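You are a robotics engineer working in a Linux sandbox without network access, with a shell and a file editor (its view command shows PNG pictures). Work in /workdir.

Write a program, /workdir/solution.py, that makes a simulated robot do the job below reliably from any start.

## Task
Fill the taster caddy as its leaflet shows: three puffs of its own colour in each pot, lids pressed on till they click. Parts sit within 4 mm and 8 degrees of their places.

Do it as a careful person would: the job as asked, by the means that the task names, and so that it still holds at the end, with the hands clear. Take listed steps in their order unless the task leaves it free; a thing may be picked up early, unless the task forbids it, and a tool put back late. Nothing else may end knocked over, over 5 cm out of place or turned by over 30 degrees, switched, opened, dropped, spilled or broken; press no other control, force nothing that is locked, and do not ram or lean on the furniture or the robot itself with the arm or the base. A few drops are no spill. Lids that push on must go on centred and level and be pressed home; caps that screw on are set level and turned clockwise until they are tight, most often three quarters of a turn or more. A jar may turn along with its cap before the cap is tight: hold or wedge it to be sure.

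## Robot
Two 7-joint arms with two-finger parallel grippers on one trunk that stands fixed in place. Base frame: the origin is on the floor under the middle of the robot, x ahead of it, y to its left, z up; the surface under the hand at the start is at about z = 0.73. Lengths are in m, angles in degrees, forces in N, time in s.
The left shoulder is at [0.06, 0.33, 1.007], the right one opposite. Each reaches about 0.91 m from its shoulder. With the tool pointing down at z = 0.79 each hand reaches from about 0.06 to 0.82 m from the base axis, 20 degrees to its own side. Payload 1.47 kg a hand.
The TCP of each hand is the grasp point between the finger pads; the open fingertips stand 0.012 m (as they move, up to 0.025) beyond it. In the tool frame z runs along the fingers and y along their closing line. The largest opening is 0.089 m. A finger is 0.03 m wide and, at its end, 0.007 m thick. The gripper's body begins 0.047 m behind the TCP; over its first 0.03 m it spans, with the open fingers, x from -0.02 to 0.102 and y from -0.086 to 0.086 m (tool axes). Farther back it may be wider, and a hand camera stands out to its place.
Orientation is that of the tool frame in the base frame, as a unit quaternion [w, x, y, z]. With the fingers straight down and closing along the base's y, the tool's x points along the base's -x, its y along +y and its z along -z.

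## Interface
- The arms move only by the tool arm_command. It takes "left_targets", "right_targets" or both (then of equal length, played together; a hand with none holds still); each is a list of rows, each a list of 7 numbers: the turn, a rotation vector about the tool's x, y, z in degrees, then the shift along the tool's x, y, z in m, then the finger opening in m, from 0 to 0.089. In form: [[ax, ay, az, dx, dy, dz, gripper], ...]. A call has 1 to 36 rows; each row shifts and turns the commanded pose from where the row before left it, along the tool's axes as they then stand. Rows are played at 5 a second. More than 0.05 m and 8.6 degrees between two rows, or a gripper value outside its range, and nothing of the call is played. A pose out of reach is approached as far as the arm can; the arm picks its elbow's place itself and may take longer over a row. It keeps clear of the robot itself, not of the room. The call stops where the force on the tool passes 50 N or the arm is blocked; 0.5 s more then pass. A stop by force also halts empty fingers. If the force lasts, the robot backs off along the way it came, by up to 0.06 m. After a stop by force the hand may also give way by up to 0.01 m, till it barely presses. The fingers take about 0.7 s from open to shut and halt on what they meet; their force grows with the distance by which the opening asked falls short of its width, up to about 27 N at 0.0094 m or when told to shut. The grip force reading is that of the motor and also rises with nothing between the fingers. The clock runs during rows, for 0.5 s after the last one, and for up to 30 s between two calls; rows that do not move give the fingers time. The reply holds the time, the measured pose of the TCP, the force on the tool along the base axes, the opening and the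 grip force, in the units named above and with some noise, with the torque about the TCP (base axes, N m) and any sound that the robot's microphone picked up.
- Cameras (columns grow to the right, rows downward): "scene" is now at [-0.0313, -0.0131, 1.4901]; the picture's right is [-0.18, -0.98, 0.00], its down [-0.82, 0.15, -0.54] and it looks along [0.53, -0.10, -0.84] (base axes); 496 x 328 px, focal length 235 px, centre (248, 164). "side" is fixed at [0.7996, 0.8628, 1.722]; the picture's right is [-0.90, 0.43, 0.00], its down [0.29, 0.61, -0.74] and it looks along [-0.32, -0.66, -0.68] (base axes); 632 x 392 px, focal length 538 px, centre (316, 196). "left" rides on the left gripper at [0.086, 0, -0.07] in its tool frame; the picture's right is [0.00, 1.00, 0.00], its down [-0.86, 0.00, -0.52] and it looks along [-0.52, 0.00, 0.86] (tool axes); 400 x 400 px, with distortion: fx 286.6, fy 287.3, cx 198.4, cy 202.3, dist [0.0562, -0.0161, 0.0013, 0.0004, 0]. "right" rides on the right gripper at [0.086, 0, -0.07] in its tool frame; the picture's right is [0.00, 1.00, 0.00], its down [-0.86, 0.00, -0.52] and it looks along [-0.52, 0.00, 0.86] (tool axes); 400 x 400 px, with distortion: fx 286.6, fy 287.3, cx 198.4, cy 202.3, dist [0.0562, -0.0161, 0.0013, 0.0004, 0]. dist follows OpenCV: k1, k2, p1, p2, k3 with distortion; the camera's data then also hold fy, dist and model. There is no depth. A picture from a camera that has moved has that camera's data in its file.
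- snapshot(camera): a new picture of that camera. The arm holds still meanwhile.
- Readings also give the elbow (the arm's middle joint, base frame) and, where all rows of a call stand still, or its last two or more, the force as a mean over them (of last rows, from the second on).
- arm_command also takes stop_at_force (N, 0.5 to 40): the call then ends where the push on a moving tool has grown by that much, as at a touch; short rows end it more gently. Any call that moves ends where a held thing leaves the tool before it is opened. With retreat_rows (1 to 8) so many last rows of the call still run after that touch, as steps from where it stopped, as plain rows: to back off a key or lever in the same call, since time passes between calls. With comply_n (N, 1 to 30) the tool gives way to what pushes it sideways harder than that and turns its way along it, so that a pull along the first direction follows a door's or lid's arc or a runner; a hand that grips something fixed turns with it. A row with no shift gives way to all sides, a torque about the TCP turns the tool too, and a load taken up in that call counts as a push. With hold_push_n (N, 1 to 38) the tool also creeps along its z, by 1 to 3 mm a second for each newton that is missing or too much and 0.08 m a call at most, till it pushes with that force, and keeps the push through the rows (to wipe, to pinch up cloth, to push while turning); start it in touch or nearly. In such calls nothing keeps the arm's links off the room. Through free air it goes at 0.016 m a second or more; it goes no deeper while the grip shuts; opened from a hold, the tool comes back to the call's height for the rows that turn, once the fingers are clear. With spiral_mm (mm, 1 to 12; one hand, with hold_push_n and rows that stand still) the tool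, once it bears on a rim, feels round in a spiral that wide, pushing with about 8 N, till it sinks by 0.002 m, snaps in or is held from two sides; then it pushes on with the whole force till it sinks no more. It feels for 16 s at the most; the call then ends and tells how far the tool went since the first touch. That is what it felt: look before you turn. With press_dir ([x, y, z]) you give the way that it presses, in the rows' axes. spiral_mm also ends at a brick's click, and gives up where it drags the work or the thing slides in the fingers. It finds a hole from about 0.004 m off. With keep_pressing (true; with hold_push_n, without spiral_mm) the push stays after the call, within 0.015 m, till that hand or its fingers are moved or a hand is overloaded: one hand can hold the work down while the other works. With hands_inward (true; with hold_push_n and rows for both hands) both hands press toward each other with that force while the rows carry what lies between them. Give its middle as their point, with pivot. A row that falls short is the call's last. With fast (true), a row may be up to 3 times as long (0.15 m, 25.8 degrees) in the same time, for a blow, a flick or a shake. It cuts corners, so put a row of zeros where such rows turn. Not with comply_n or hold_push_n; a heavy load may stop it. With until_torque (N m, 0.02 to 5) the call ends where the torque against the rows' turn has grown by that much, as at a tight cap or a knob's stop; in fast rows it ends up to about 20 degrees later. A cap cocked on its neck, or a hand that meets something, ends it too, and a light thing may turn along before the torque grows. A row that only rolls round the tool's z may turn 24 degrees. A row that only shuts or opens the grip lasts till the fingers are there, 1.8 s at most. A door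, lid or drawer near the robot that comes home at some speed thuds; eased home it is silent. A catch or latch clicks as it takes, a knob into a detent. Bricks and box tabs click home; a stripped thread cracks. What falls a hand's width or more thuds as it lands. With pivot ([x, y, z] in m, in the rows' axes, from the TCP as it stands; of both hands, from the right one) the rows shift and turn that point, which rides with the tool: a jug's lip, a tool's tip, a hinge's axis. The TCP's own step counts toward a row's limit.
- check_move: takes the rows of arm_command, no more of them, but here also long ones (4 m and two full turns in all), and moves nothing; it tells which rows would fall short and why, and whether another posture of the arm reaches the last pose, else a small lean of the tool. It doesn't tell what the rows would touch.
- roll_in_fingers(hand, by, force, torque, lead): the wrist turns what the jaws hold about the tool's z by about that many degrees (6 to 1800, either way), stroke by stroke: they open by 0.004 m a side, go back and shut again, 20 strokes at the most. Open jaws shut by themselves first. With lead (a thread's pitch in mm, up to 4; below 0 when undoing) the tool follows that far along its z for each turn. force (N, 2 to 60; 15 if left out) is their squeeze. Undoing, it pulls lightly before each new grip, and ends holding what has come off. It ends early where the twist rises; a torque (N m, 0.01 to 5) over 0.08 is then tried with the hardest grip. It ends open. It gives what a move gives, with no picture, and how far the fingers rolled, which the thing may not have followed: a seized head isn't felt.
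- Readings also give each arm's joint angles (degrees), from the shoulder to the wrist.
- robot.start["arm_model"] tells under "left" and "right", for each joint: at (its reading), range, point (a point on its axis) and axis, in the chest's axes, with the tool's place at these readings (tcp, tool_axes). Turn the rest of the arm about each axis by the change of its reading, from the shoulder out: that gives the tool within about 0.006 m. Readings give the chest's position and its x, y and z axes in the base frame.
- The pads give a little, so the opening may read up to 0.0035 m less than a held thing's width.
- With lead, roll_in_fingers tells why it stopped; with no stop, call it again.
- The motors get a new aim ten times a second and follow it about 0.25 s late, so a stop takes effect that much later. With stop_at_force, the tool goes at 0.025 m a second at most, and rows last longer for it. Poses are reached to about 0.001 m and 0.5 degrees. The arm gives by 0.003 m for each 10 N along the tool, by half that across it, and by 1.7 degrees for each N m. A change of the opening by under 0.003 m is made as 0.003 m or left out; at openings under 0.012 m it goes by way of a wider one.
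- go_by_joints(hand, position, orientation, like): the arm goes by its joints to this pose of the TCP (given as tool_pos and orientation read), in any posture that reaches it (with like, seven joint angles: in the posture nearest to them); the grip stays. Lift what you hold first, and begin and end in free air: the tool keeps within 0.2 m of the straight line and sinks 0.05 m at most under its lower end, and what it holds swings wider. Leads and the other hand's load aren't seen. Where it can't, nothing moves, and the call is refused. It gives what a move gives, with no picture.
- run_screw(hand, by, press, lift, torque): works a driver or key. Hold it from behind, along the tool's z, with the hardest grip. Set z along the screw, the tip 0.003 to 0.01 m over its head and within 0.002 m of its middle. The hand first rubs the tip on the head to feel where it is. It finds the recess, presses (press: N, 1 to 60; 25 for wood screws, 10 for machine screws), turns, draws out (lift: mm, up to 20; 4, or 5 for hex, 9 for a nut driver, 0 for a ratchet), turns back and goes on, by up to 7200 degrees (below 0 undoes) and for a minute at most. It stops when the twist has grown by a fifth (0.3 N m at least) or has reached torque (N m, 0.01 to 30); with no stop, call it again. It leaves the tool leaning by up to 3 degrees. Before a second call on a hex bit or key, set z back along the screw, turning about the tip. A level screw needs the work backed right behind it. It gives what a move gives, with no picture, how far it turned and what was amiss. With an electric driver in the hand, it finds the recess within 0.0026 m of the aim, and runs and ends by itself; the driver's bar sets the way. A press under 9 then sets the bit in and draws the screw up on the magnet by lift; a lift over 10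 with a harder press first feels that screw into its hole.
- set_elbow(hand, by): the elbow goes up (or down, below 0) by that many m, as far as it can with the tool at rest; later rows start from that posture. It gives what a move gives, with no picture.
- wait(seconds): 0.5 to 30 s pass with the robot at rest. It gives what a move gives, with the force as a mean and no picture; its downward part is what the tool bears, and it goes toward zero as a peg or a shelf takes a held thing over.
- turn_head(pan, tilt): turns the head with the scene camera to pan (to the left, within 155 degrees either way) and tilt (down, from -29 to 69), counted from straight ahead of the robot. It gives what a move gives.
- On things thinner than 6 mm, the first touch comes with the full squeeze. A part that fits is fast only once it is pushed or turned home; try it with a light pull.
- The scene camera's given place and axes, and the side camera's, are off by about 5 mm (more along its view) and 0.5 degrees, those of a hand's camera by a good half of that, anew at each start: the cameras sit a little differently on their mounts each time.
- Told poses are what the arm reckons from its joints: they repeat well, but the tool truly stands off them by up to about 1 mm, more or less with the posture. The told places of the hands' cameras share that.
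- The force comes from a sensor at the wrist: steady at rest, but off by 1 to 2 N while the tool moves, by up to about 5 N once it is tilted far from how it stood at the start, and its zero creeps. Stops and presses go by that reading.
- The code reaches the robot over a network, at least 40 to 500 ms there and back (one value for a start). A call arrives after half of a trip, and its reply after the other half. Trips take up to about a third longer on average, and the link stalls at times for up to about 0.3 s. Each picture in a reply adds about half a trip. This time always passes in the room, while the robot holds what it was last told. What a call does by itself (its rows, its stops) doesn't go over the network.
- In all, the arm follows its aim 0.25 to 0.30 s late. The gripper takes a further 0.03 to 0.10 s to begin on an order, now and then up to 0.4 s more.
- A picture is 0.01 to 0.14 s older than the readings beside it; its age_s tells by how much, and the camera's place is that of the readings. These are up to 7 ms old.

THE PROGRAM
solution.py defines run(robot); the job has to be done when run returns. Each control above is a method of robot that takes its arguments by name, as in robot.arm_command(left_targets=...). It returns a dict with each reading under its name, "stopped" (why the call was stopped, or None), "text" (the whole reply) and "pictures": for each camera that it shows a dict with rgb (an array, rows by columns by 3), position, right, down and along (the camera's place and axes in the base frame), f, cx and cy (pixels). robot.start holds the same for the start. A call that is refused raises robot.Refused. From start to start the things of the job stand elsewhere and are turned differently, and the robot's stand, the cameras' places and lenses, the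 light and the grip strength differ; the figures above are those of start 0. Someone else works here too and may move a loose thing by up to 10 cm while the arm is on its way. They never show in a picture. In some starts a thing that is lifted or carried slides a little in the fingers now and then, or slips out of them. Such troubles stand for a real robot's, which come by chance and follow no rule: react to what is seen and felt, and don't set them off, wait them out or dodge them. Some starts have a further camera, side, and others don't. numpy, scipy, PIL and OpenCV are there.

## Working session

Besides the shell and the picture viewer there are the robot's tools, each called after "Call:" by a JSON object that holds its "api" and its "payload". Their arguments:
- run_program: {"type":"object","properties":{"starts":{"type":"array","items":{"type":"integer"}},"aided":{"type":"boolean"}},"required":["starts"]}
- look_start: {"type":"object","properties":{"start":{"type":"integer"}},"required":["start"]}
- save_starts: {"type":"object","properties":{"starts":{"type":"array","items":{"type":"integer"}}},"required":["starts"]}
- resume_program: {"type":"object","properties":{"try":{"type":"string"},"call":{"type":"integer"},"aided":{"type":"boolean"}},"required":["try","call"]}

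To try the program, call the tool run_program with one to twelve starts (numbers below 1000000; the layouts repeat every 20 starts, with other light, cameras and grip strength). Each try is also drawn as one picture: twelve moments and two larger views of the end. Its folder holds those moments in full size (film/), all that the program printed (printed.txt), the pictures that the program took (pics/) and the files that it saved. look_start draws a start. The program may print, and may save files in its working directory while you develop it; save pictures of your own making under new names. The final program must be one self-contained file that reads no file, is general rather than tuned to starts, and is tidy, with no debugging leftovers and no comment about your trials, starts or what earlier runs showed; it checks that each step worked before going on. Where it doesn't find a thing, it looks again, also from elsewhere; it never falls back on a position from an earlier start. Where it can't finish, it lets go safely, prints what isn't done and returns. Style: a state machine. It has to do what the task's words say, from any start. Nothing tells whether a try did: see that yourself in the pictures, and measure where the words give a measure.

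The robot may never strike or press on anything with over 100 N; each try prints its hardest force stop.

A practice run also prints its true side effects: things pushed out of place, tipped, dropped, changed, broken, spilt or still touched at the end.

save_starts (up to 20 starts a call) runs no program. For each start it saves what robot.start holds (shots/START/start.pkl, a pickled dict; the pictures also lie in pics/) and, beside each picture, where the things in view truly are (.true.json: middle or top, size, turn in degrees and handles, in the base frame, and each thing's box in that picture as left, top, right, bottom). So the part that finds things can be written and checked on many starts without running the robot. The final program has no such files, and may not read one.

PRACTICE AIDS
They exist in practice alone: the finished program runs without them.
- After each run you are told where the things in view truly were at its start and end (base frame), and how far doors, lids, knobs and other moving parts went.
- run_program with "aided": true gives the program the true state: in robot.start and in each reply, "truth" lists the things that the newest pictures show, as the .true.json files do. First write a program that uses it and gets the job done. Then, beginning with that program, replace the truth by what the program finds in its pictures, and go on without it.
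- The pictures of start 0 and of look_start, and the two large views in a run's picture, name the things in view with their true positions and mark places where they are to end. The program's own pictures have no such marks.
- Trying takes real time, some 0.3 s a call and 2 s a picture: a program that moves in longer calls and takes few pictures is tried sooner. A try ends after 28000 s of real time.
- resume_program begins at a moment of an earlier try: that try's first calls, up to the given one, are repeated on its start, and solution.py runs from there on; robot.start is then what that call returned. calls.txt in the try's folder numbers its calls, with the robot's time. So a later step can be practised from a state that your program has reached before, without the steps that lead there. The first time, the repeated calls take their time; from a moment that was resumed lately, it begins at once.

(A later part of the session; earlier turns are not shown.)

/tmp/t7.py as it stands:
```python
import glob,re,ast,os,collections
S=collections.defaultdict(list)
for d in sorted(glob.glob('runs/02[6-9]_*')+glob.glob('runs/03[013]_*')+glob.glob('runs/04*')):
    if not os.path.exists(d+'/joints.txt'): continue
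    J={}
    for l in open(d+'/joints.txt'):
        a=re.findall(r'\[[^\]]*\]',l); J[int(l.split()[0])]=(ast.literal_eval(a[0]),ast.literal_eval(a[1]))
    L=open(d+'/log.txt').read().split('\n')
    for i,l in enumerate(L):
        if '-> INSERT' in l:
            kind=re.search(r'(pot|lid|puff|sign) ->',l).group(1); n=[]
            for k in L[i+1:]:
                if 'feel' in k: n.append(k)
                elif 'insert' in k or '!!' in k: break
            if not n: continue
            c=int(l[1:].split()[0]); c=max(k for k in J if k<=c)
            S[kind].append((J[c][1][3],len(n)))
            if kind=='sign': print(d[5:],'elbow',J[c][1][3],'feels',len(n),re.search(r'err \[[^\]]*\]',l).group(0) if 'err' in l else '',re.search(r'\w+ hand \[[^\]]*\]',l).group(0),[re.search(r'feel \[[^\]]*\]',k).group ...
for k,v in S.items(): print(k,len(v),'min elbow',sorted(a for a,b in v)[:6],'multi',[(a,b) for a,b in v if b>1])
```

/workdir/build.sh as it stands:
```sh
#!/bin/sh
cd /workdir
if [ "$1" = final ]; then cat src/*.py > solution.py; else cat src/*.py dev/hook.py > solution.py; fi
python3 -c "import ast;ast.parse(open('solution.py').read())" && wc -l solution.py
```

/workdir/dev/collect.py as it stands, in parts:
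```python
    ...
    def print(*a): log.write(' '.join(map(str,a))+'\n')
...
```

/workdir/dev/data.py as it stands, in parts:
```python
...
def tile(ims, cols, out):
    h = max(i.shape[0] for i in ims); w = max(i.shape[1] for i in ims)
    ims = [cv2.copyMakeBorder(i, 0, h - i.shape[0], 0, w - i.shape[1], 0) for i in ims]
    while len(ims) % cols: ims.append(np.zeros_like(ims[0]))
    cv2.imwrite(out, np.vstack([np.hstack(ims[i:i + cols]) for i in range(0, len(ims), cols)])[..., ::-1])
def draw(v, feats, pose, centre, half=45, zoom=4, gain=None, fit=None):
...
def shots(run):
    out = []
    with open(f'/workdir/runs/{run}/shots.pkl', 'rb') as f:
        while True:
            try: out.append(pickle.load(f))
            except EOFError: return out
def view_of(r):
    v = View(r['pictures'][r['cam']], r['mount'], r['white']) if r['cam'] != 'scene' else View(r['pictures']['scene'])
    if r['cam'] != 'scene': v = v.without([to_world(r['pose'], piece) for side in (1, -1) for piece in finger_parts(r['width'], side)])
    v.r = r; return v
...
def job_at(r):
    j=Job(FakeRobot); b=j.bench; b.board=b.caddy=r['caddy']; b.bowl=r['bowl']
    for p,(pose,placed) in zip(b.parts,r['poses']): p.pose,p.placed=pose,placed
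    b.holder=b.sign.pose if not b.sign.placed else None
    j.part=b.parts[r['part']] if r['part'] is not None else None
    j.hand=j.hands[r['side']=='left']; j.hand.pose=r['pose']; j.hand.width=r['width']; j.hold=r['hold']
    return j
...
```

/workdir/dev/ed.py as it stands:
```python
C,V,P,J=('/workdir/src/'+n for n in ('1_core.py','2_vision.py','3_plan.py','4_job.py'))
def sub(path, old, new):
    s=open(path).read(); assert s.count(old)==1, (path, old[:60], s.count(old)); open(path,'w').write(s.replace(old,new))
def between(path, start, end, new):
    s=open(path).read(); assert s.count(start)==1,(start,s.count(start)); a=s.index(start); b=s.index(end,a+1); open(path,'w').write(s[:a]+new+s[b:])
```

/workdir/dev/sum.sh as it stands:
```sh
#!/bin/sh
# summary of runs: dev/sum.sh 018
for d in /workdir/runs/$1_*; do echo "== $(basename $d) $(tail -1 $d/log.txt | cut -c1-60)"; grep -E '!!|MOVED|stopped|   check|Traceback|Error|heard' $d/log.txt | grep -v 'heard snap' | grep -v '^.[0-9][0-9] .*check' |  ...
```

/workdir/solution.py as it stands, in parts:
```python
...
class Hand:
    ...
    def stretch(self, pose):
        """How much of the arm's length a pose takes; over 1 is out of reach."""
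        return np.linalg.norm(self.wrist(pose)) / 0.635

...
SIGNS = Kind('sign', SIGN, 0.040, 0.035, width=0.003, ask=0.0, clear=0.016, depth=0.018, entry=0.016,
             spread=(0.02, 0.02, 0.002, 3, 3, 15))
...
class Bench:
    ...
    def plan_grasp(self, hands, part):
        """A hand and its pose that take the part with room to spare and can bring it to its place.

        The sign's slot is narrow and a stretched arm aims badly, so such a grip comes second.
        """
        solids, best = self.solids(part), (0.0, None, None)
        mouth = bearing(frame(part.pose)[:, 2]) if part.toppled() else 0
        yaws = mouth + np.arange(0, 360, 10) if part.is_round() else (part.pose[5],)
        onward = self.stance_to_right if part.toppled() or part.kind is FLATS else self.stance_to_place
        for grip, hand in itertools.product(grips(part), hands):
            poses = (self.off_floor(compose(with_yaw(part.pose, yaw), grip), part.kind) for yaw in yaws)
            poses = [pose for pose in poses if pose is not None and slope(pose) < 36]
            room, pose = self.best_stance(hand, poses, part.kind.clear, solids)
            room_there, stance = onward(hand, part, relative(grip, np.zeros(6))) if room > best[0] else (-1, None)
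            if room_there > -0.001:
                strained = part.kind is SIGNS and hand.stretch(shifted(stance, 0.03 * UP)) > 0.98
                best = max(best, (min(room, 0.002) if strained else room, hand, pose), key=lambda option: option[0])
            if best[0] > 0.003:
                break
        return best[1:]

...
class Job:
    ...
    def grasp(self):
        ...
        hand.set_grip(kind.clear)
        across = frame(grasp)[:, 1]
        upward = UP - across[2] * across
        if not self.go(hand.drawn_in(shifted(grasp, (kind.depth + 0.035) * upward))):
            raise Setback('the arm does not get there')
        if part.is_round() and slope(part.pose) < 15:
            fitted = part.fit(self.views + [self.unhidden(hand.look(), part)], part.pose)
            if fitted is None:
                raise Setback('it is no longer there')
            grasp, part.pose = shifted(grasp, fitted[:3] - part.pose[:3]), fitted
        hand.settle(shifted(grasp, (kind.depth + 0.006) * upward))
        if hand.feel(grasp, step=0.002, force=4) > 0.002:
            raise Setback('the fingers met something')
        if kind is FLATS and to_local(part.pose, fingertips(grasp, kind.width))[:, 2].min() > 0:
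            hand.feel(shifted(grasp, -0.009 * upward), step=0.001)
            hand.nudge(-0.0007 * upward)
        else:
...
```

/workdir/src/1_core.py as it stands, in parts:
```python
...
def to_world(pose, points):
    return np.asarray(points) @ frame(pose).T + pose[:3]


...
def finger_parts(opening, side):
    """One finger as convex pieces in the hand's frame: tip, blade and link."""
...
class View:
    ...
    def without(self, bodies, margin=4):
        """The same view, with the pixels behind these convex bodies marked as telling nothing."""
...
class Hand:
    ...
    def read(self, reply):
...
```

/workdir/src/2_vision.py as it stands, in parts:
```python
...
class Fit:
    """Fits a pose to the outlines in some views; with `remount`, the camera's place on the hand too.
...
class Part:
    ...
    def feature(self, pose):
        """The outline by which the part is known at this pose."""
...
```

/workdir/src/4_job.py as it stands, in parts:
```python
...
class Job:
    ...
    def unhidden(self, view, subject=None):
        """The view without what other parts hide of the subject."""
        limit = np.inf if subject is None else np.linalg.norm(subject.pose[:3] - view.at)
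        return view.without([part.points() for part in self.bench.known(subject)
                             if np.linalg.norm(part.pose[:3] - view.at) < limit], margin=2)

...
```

Call:
{"api": "run_program", "payload": {"starts": [114,14,34,16], "aided": true}}

```text
start 114: the program ran to its end; ended at 523 s after 382 calls; force stops 0; side effects: none; picture: runs/041_start114/film.png
truly, at the start (base frame, m): cheese pot middle [0.554, -0.421, 0.754], turned 130.0 degrees; cheese puff middle [0.59, 0.357, 0.75], turned 48.0 degrees; cheese puff middle [0.549, 0.305, 0.75], turned -173.0 degrees; cheese puff middle [0.617, 0.319, 0.75], turned 59.0 degrees; chilli pot middle [0.437, -0.32, 0.755], turned 176.0 degrees; chilli puff middle [0.581, 0.292, 0.75], turned 155.0 degrees; chilli puff middle [0.564, 0.247, 0.75], turned 119.0 degrees; chilli puff middle [0.622, 0.275, 0.75], turned -62.0 degrees; seaweed pot middle [0.55, -0.323, 0.756], turned 85.0 degrees; seaweed puff middle [0.651, 0.344, 0.75], turned 173.0 degrees; seaweed puff middle [0.671, 0.284, 0.75], turned 153.0 degrees; seaweed puff middle [0.63, 0.233, 0.75], turned -161.0 degrees; taster sign middle [0.724, -0.23, 0.773], turned -90.0 degrees; yellow pot lid middle [0.454, -0.107, 0.743], turned -102.0 degrees; red pot lid middle [0.713, -0.368, 0.743], turned -166.0 degrees; green pot lid middle [0.633, -0.345, 0.743], turned -90.0 degrees
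truly, at the end (base frame, m): cheese pot middle [0.626, 0.095, 0.76], turned 40.0 degrees; cheese puff middle [0.59, 0.357, 0.75], turned 48.0 degrees; cheese puff middle [0.549, 0.305, 0.75], turned -173.0 degrees; cheese puff middle [0.617, 0.319, 0.75], turned 59.0 degrees; chilli pot middle [0.626, 0.019, 0.76], turned -154.0 degrees; chilli puff middle [0.581, 0.292, 0.75], turned 155.0 degrees; chilli puff middle [0.564, 0.247, 0.75], turned 119.0 degrees; chilli puff middle [0.622, 0.275, 0.75], turned -62.0 degrees; seaweed pot middle [0.626, -0.057, 0.76], turned 113.0 degrees; seaweed puff middle [0.651, 0.344, 0.75], turned 173.0 degrees; seaweed puff middle [0.672, 0.285, 0.75], turned 153.0 degrees; seaweed puff middle [0.63, 0.233, 0.75], turned -161.0 degrees; taster sign middle [0.683, 0.019, 0.777], turned -89.0 degrees; yellow pot lid middle [0.626, 0.095, 0.775], turned -73.0 degrees; red pot lid middle [0.626, 0.019, 0.775], turned -137.0 degrees; green pot lid middle [0.626, -0.057, 0.775], turned -61.0 degrees
16 of 16

start 14: the program ran to its end; ended at 726 s after 423 calls; force stops 0; side effects: none; picture: runs/041_start14/film.png
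truly, at the start (base frame, m): cheese pot middle [0.554, -0.421, 0.754], turned 130.0 degrees; cheese puff middle [0.59, 0.357, 0.75], turned 48.0 degrees; cheese puff middle [0.549, 0.305, 0.75], turned -173.0 degrees; cheese puff middle [0.617, 0.319, 0.75], turned 59.0 degrees; chilli pot middle [0.437, -0.32, 0.755], turned 176.0 degrees; chilli puff middle [0.581, 0.292, 0.75], turned 155.0 degrees; chilli puff middle [0.564, 0.247, 0.75], turned 119.0 degrees; chilli puff middle [0.622, 0.275, 0.75], turned -62.0 degrees; seaweed pot middle [0.55, -0.323, 0.756], turned 85.0 degrees; seaweed puff middle [0.651, 0.344, 0.75], turned 173.0 degrees; seaweed puff middle [0.671, 0.284, 0.75], turned 153.0 degrees; seaweed puff middle [0.63, 0.233, 0.75], turned -161.0 degrees; taster sign middle [0.724, -0.23, 0.773], turned -90.0 degrees; yellow pot lid middle [0.454, -0.107, 0.743], turned -102.0 degrees; red pot lid middle [0.713, -0.368, 0.743], turned -166.0 degrees; green pot lid middle [0.633, -0.345, 0.743], turned -90.0 degrees
truly, at the end (base frame, m): cheese pot middle [0.626, 0.096, 0.76], turned -160.0 degrees; cheese puff middle [0.59, 0.357, 0.75], turned 48.0 degrees; cheese puff middle [0.549, 0.305, 0.75], turned -173.0 degrees; cheese puff middle [0.617, 0.319, 0.75], turned 59.0 degrees; chilli pot middle [0.626, 0.019, 0.76], turned -153.0 degrees; chilli puff middle [0.581, 0.292, 0.75], turned 155.0 degrees; chilli puff middle [0.564, 0.247, 0.75], turned 119.0 degrees; chilli puff middle [0.622, 0.275, 0.75], turned -62.0 degrees; seaweed pot middle [0.626, -0.056, 0.76], turned 114.0 degrees; seaweed puff middle [0.651, 0.344, 0.75], turned 173.0 degrees; seaweed puff middle [0.672, 0.285, 0.75], turned 153.0 degrees; seaweed puff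 middle [0.63, 0.233, 0.75], turned -161.0 degrees; taster sign middle [0.685, 0.02, 0.777], turned -90.0 degrees; yellow pot lid middle [0.626, 0.096, 0.775], turned -122.0 degrees; red pot lid middle [0.626, 0.019, 0.775], turned 63.0 degrees; green pot lid middle [0.626, -0.056, 0.775], turned -60.0 degrees
16 of 16

start 34: the program ran to its end; ended at 791 s after 433 calls; force stops 0; side effects: none; picture: runs/041_start34/film.png
truly, at the start (base frame, m): cheese pot middle [0.554, -0.421, 0.754], turned 130.0 degrees; cheese puff middle [0.59, 0.357, 0.75], turned 48.0 degrees; cheese puff middle [0.549, 0.305, 0.75], turned -173.0 degrees; cheese puff middle [0.617, 0.319, 0.75], turned 59.0 degrees; chilli pot middle [0.437, -0.32, 0.755], turned 176.0 degrees; chilli puff middle [0.581, 0.292, 0.75], turned 155.0 degrees; chilli puff middle [0.564, 0.247, 0.75], turned 119.0 degrees; chilli puff middle [0.622, 0.275, 0.75], turned -62.0 degrees; seaweed pot middle [0.55, -0.323, 0.756], turned 85.0 degrees; seaweed puff middle [0.651, 0.344, 0.75], turned 173.0 degrees; seaweed puff middle [0.671, 0.284, 0.75], turned 153.0 degrees; seaweed puff middle [0.63, 0.233, 0.75], turned -161.0 degrees; taster sign middle [0.724, -0.23, 0.773], turned -90.0 degrees; yellow pot lid middle [0.454, -0.107, 0.743], turned -102.0 degrees; red pot lid middle [0.713, -0.368, 0.743], turned -166.0 degrees; green pot lid middle [0.633, -0.345, 0.743], turned -90.0 degrees
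truly, at the end (base frame, m): cheese pot middle [0.626, 0.097, 0.76], turned -140.0 degrees; cheese puff middle [0.59, 0.357, 0.75], turned 48.0 degrees; cheese puff middle [0.549, 0.305, 0.75], turned -173.0 degrees; cheese puff middle [0.617, 0.319, 0.75], turned 59.0 degrees; chilli pot middle [0.627, 0.02, 0.76], turned -154.0 degrees; chilli puff middle [0.581, 0.292, 0.75], turned 155.0 degrees; chilli puff middle [0.564, 0.247, 0.75], turned 119.0 degrees; chilli puff middle [0.622, 0.275, 0.75], turned -62.0 degrees; seaweed pot middle [0.626, -0.056, 0.76], turned 114.0 degrees; seaweed puff middle [0.651, 0.344, 0.75], turned 173.0 degrees; seaweed puff middle [0.672, 0.285, 0.75], turned 153.0 degrees; seaweed puff middle [0.63, 0.233, 0.75], turned -161.0 degrees; taster sign middle [0.685, 0.02, 0.777], turned -90.0 degrees; yellow pot lid middle [0.626, 0.097, 0.775], turned -72.0 degrees; red pot lid middle [0.627, 0.02, 0.775], turned -136.0 degrees; green pot lid middle [0.626, -0.056, 0.775], turned -60.0 degrees
16 of 16

start 16: the program ran to its end; ended at 491 s after 379 calls; force stops 0; side effects: none; picture: runs/041_start16/film.png
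truly, at the start (base frame, m): cheese pot middle [0.659, 0.04, 0.756], turned -71.0 degrees; cheese puff middle [0.49, 0.457, 0.75], turned 48.0 degrees; cheese puff middle [0.449, 0.405, 0.75], turned -173.0 degrees; cheese puff middle [0.517, 0.419, 0.75], turned 59.0 degrees; chilli pot middle [0.452, -0.323, 0.753], turned 77.0 degrees; chilli puff middle [0.481, 0.392, 0.75], turned 155.0 degrees; chilli puff middle [0.464, 0.347, 0.75], turned 119.0 degrees; chilli puff middle [0.522, 0.375, 0.75], turned -62.0 degrees; seaweed pot middle [0.443, -0.21, 0.756], turned 103.0 degrees; seaweed puff middle [0.551, 0.444, 0.75], turned 173.0 degrees; seaweed puff middle [0.572, 0.385, 0.75], turned 153.0 degrees; seaweed puff middle [0.53, 0.333, 0.75], turned -161.0 degrees; taster sign middle [0.624, -0.13, 0.773], turned -90.0 degrees; yellow pot lid middle [0.423, -0.112, 0.743], turned -2.0 degrees; red pot lid middle [0.635, -0.251, 0.743], turned -27.0 degrees; green pot lid middle [0.533, -0.245, 0.743], turned -90.0 degrees
truly, at the end (base frame, m): cheese pot middle [0.526, 0.197, 0.76], turned -62.0 degrees; cheese puff middle [0.49, 0.457, 0.75], turned 48.0 degrees; cheese puff middle [0.449, 0.405, 0.75], turned -173.0 degrees; cheese puff middle [0.517, 0.419, 0.75], turned 59.0 degrees; chilli pot middle [0.527, 0.119, 0.76], turned 115.0 degrees; chilli puff middle [0.481, 0.392, 0.75], turned 155.0 degrees; chilli puff middle [0.464, 0.347, 0.75], turned 119.0 degrees; chilli puff middle [0.522, 0.375, 0.75], turned -62.0 degrees; seaweed pot middle [0.526, 0.043, 0.76], turned 119.0 degrees; seaweed puff middle [0.551, 0.444, 0.75], turned 173.0 degrees; seaweed puff middle [0.572, 0.385, 0.75], turned 153.0 degrees; seaweed puff middle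 [0.53, 0.333, 0.75], turned -161.0 degrees; taster sign middle [0.581, 0.12, 0.777], turned -90.0 degrees; yellow pot lid middle [0.526, 0.197, 0.775], turned 18.0 degrees; red pot lid middle [0.527, 0.119, 0.775], turned -17.0 degrees; green pot lid middle [0.526, 0.043, 0.775], turned -71.0 degrees
16 of 16
```

```bash
cd /workdir; sh dev/sum.sh 041; python3 /tmp/t7.py | grep -E '^041|^pot|^lid|^sign' | cut -c1-200; cat > /tmp/t9.py <<'E'
import glob,sys
for f in sorted(glob.glob(f'/workdir/runs/{sys.argv[1]}_*/log.txt')):
    L=open(f).read().split('\n'); J={int(l.split()[0]):l for l in open(f.replace('log.txt','joints.txt'))}
    out=[]
    for i,l in enumerate(L):
        if 'heard' in l and 'snap' in l:
            c=int(l[1:].split()[0]); p=[k for k in L[:i] if 'feel' in k][-1]; c0=int(p[1:].split()[0])
            c1=int([k for k in L[i:] if 'feel' in k][0][1:].split()[0])
            fz=lambda c: J[c].rsplit('[',1)[1].strip(']\n'); z=lambda c: float(J[c].split(']')[0].split(',')[-1]); w=lambda c: J[c].split(']')[2].split()[0]
            out.append(f"n{c-c0} f({fz(c)}) w{w(c)} sunk{(z(c0)-z(c1))*1e3:.1f}")
    print(f.split('/')[-2],' | '.join(out))
E
python3 /tmp/t9.py 041
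```

```text
== 041_start114 [382 523s] end 54 pictures
[175 250s] !! GRASP, the yellow lid: it is no longer there
== 041_start14 [423 726s] end 65 pictures
[261 453s]    MOVED red pot lid [0.713, -0.368, 0.743] -> [0.712, -0.309, 0.743] tilt 0
[261 453s] !! GRASP, the red lid: it is no longer there
== 041_start16 [379 491s] end 62 pictures
[134 181s]    MOVED seaweed pot [0.443, -0.21, 0.756] -> [0.486, -0.158, 0.756] tilt 0
[134 181s] !! GRASP, the green pot: it is no longer there
== 041_start34 [433 790s] end 62 pictures
[101 187s] !! CARRY, the yellow pot: its place is out of reach
[101 187s] !! CARRY, the yellow pot: its place is out of reach
[113 212s]    MOVED cheese pot [0.627, 0.095, 0.785] -> [0.554, -0.421, 0.754] tilt 17
041_start114 elbow 56.1 feels 1 err [ 0.  -0.7  0.8] right hand [  12.   -0. -271.] ['[0.2 0.5 2.7]']
041_start14 elbow 57.8 feels 1 err [ 0.2 -0.3  0.7] right hand [  12.    0. -270.] ['[0.1 0.1 2.5]']
041_start16 elbow 56.6 feels 1 err [-0.1 -0.4  1. ] right hand [ -0.   0. -90.] ['[0.2 0.4 2.6]']
041_start34 elbow 53.5 feels 1 err [ 0.5 -0.8  0.8] right hand [  12.    0. -270.] ['[ 0.4 -0.   2.4]']
pot 173 min elbow [45.9, 46.4, 47.9, 48.1, 60.5, 62.6] multi [(114.4, 3), (80.4, 2), (109.3, 3)]
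lid 175 min elbow [46.0, 47.8, 48.6, 51.2, 63.1, 64.9] multi [(68.9, 2), (99.7, 2), (66.4, 3), (97.3, 2), (99.1, 2), (113.6, 2), (114.4, 5), (91.2, 3), (116.5, 5)]
sign 43 min elbow [48.1, 49.7, 53.5, 56.1, 56.6, 57.8] multi [(93.6, 3), (102.0, 3), (49.7, 2)]
041_start114 n5 f(-2.4, 1.7, 14.7) w0.0 sunk1.2 | n9 f(-1.6, -0.9, 24.0) w0.0 sunk1.6 | n8 f(-1.9, -0.5, 22.8) w0.0 sunk1.1
041_start14 n5 f(-2.4, 2.1, 15.9) w0.0 sunk1.2 | n7 f(-1.0, -1.5, 18.5) w0.0 sunk1.2 | n6 f(-0.7, -1.2, 16.6) w0.0 sunk1.3
041_start16 n4 f(-1.7, 0.2, 13.5) w0.0 sunk1.1 | n5 f(-2.0, -1.3, 15.1) w0.0 sunk1.5 | n7 f(-2.6, -1.9, 22.4) w0.0 sunk0.9
041_start34 n8 f(-1.6, 0.2, 23.5) w0.0 sunk1.4 | n5 f(-2.4, -0.9, 13.3) w0.0 sunk1.3 | n8 f(-0.4, 0.0, 21.3) w0.0 sunk1.2
```

```bash
cd /workdir; grep -n -B4 -A6 "no longer" runs/041_start114/log.txt | cut -c1-190; grep -n -B6 -A12 "out of reach" runs/041_start34/log.txt | cut -c1-190
```

```text
27-[158 228s] insert the green pot -> CHECK #28 
28-[158 228s] check the green pot -> LOCATE #28 at [ 0.6266 -0.0579  0.76  ] err [  2.6  -0.9 -23. ] tilt 0/0
29-[164 234s] locate the green pot -> CHOOSE #30 at [ 0.6271 -0.0576  0.7613] err [0.1 0.4 1.3] tilt 1/0
30-[170 241s] locate the yellow lid -> GRASP #32 at [ 0.4545 -0.1075  0.744 ] err [ 0.5 -0.5  1. ] tilt 1/0
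31:[175 250s] !! GRASP, the yellow lid: it is no longer there
32-[177 253s] recover the yellow lid -> LOCATE #33 
33-[183 259s] locate the yellow lid -> GRASP #35 at [ 0.454  -0.1072  0.7428] err [-0.  -0.2 -0.2] tilt 1/0
34-[192 270s]    feel [ 0.6 -0.5 -0.4] f [ 0.3  0.  -0.2]
35-[199 278s] grasp the yellow lid -> CARRY #36  left hand [-0. -1. 20.] w 0.0568 hold [  0.3   0.  -19.2] [-0.2 -0.3 -0. ]
36-[204 284s] carry the yellow lid -> INSERT #37 at [0.6257 0.0949 0.7992] err [-35.3 -38.1 -31.8] tilt 0/2 | pot at [0.626  0.0949 0.7611] err [-0.  -1.1  1.1] tilt 0/0 left hand [-0.  0. 4
37-[206 288s]    feel [-0.3 -0.2 -0.4] f [ 0.6  0.1 -0.2]
3-[32 61s]    check right hand would fall short: row 4 (row 4: the arm is stretched; short by 0.036 m and 0.0 degrees; no clear posture reaches the last pose from here; it does with the tool
4-[32 61s] calibrate  -> SURVEY #9 
5-[76 143s] survey  -> CHOOSE #22  bowl [-18. 275.] pics 22
6-[83 156s] locate the yellow pot -> GRASP #24 at [ 0.5544 -0.4214  0.7543] err [ 0.4 -0.4  0.3] tilt 16/16
7-[91 171s]    feel [0.2 0.3 0.1] f [ 0.1 -0.1  0.4]
8-[98 181s] grasp the yellow pot -> CARRY #24  right hand [ 16.  -0. -80.] w 0.0487 hold [ -0.7   0.  -27.8] [-0.  0.  0.]
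9:[101 187s] !! CARRY, the yellow pot: its place is out of reach
10-[101 187s] recover the yellow pot -> CARRY #25 
11:[101 187s] !! CARRY, the yellow pot: its place is out of reach
12-[101 187s] recover the yellow pot -> PUT_BACK #25 
13-[108 205s]    feel [-0.6  0.3  2.1] f [ 0.1 -0.2  0.2]
14-[110 208s] put_back the yellow pot -> LOCATE #25 
15-[113 212s]    MOVED cheese pot [0.627, 0.095, 0.785] -> [0.554, -0.421, 0.754] tilt 17
16-[116 217s] locate the yellow pot -> GRASP #27 at [ 0.5543 -0.4213  0.7545] err [ 0.3 -0.3  0.5] tilt 16/17
17-[124 233s]    feel [ 0.2 -0.2 -0. ] f [-0.5 -0.3  0.7]
18-[128 240s] grasp the yellow pot -> CARRY #27  right hand [ 11.  -1. -80.] w 0.0484 hold [ -1.8   0.  -27.7] [0.  5.8 0. ]
19-[131 246s] carry the yellow pot -> INSERT #28 at [0.6296 0.096  0.7818] err [ 0.6 -0.   0.8] tilt 0/0 right hand [ 1. -6. 10.] w 0.0484 hold [ -1.8   0.  -27.7] [0.  5.8 0. ]
20-[136 257s]    feel [0.7 0.1 2.9] f [-0.4  0.1  1. ]
21-[138 260s] insert the yellow pot -> CHECK #28 
22-[138 260s] check the yellow pot -> LOCATE #28 at [0.626  0.0957 0.7602] err [ -3.   -0.3 -20.8] tilt 0/0
23-[144 268s] locate the yellow pot -> CHOOSE #30 at [0.6265 0.0959 0.761 ] err [ 0.5 -0.1  1. ] tilt 2/0
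```

```bash
cd /workdir; cat > /tmp/t10.py <<'E'
exec(open('dev/data.py').read())
S={r['n']:r for r in shots('041_start114')}
r=S[33]; j=job_at(r); p=j.part
vs=[j.unhidden(view_of(S[n]),p) for n in (31,32,33)]
vs[2]=vs[2].without([to_world(r['pose'], piece) for side in (1, -1) for piece in finger_parts(r['width'], side)])
f=Fit([p.feature(p.pose)],vs,p.pose,p.kind.spread,0.008); print(f.pose,f.support,f.count)
print([ (a['name'],a['centre']) for a in r['truth'] if 'yellow' in a['name']])
tile([draw(v,[p.feature(p.pose)],f.pose,p.pose,half=90,zoom=2) for v in vs],3,'/tmp/v/m.png')
E
python3 /tmp/t10.py
```

```text
[ 0.45437323 -0.10744268  0.74405631 -0.25644495 -0.5129377  -0.00029682] [1.  1.  0.4] [90. 90. 36.]
[('yellow pot lid', [0.454, -0.107, 0.743])]
```

View /tmp/v/m.png

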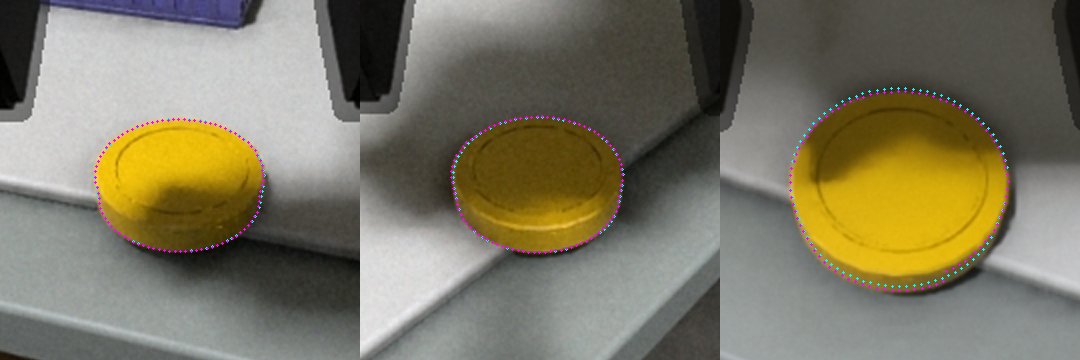

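```bash
cd /workdir; cat > /tmp/e.py <<'E'
exec(open('dev/ed.py').read())
sub(P,"strained = part.kind is SIGNS and hand.stretch(","strained = hand.stretch(")
sub(P,"The sign's slot is narrow and a stretched arm aims badly, so such a grip comes second.","A grip that needs the whole arm's length there comes second: a stretched arm aims badly.")
sub(J,"'it is no longer there'","'it is not seen where it was measured'")
E
python3 /tmp/e.py; python3 dev/reach.py 3 | tail -12; python3 dev/reach2.py | grep -v puffs | tail -14; ./build.sh final; awk 'length>124' solution.py; python3 -m pyflakes solution.py 2>&1 | head; grep -n "LOG\|print(" solution.py
```

```text
292 cases; 0 without a grip; 1 without two outlooks
(1, 'lid', [0.862, -0.404, 0.735], 0.805, 28, 30, 0.059, 0)
(3, 'tilt', ((22, 5), 38), ((22, 49), 38))
(5, 'tilt', ((22, 2), 40), ((22, 69), 40))
(7, 'tilt', ((22, 12), 35), ((22, 44), 35))
(7, 'topple', ((27, 4), 40), ((33, 23), 40))
(10, 'tilt', ((22, 8), 40), ((16, 17), 40))
(11, 'topple', ((27, 10), 43), ((29, 22), 43))
(13, 'tilt', ((22, 14), 38), ((17, 17), 38))
(13, 'tilt', ((22, 6), 40), ((18, 17), 40))
(13, 'topple', ((27, -6), 43), ((27, 68), 43))
(14, 'tilt', ((22, 13), 36), ((19, 22), 36))
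(14, 'topple', ((27, 10), 42), ((29, 23), 42))
(16, 'topple', ((27, 15), 42), ((29, 28), 42))
(18, 'topple', ((27, 7), 43), ((29, 16), 43))
120
1722 solution.py
python3.13: No module named pyflakes
1159:                print(f'{state.name}, {self.part or "the caddy"}: {setback}')
1716:            print(f'The hand is not parked: {setback}')
1718:        print('Not in place: ' + ', '.join(left) if left else 'The caddy is filled.')
```

```bash
cd /workdir; python3 - <<'E'
import ast,re
s=open('solution.py').read(); t=ast.parse(s)
names={n.name for n in ast.walk(t) if isinstance(n,(ast.FunctionDef,ast.ClassDef))}|{x.id for n in t.body if isinstance(n,ast.Assign) for tg in n.targets for x in ast.walk(tg) if isinstance(x,ast.Name)}
print([n for n in names if len(re.findall(r'\b'+n+r'\b',s,re.I))<2 and not n.startswith('__')])
E
cp solution.py dev/final_v3.py
```

```text
[]
```

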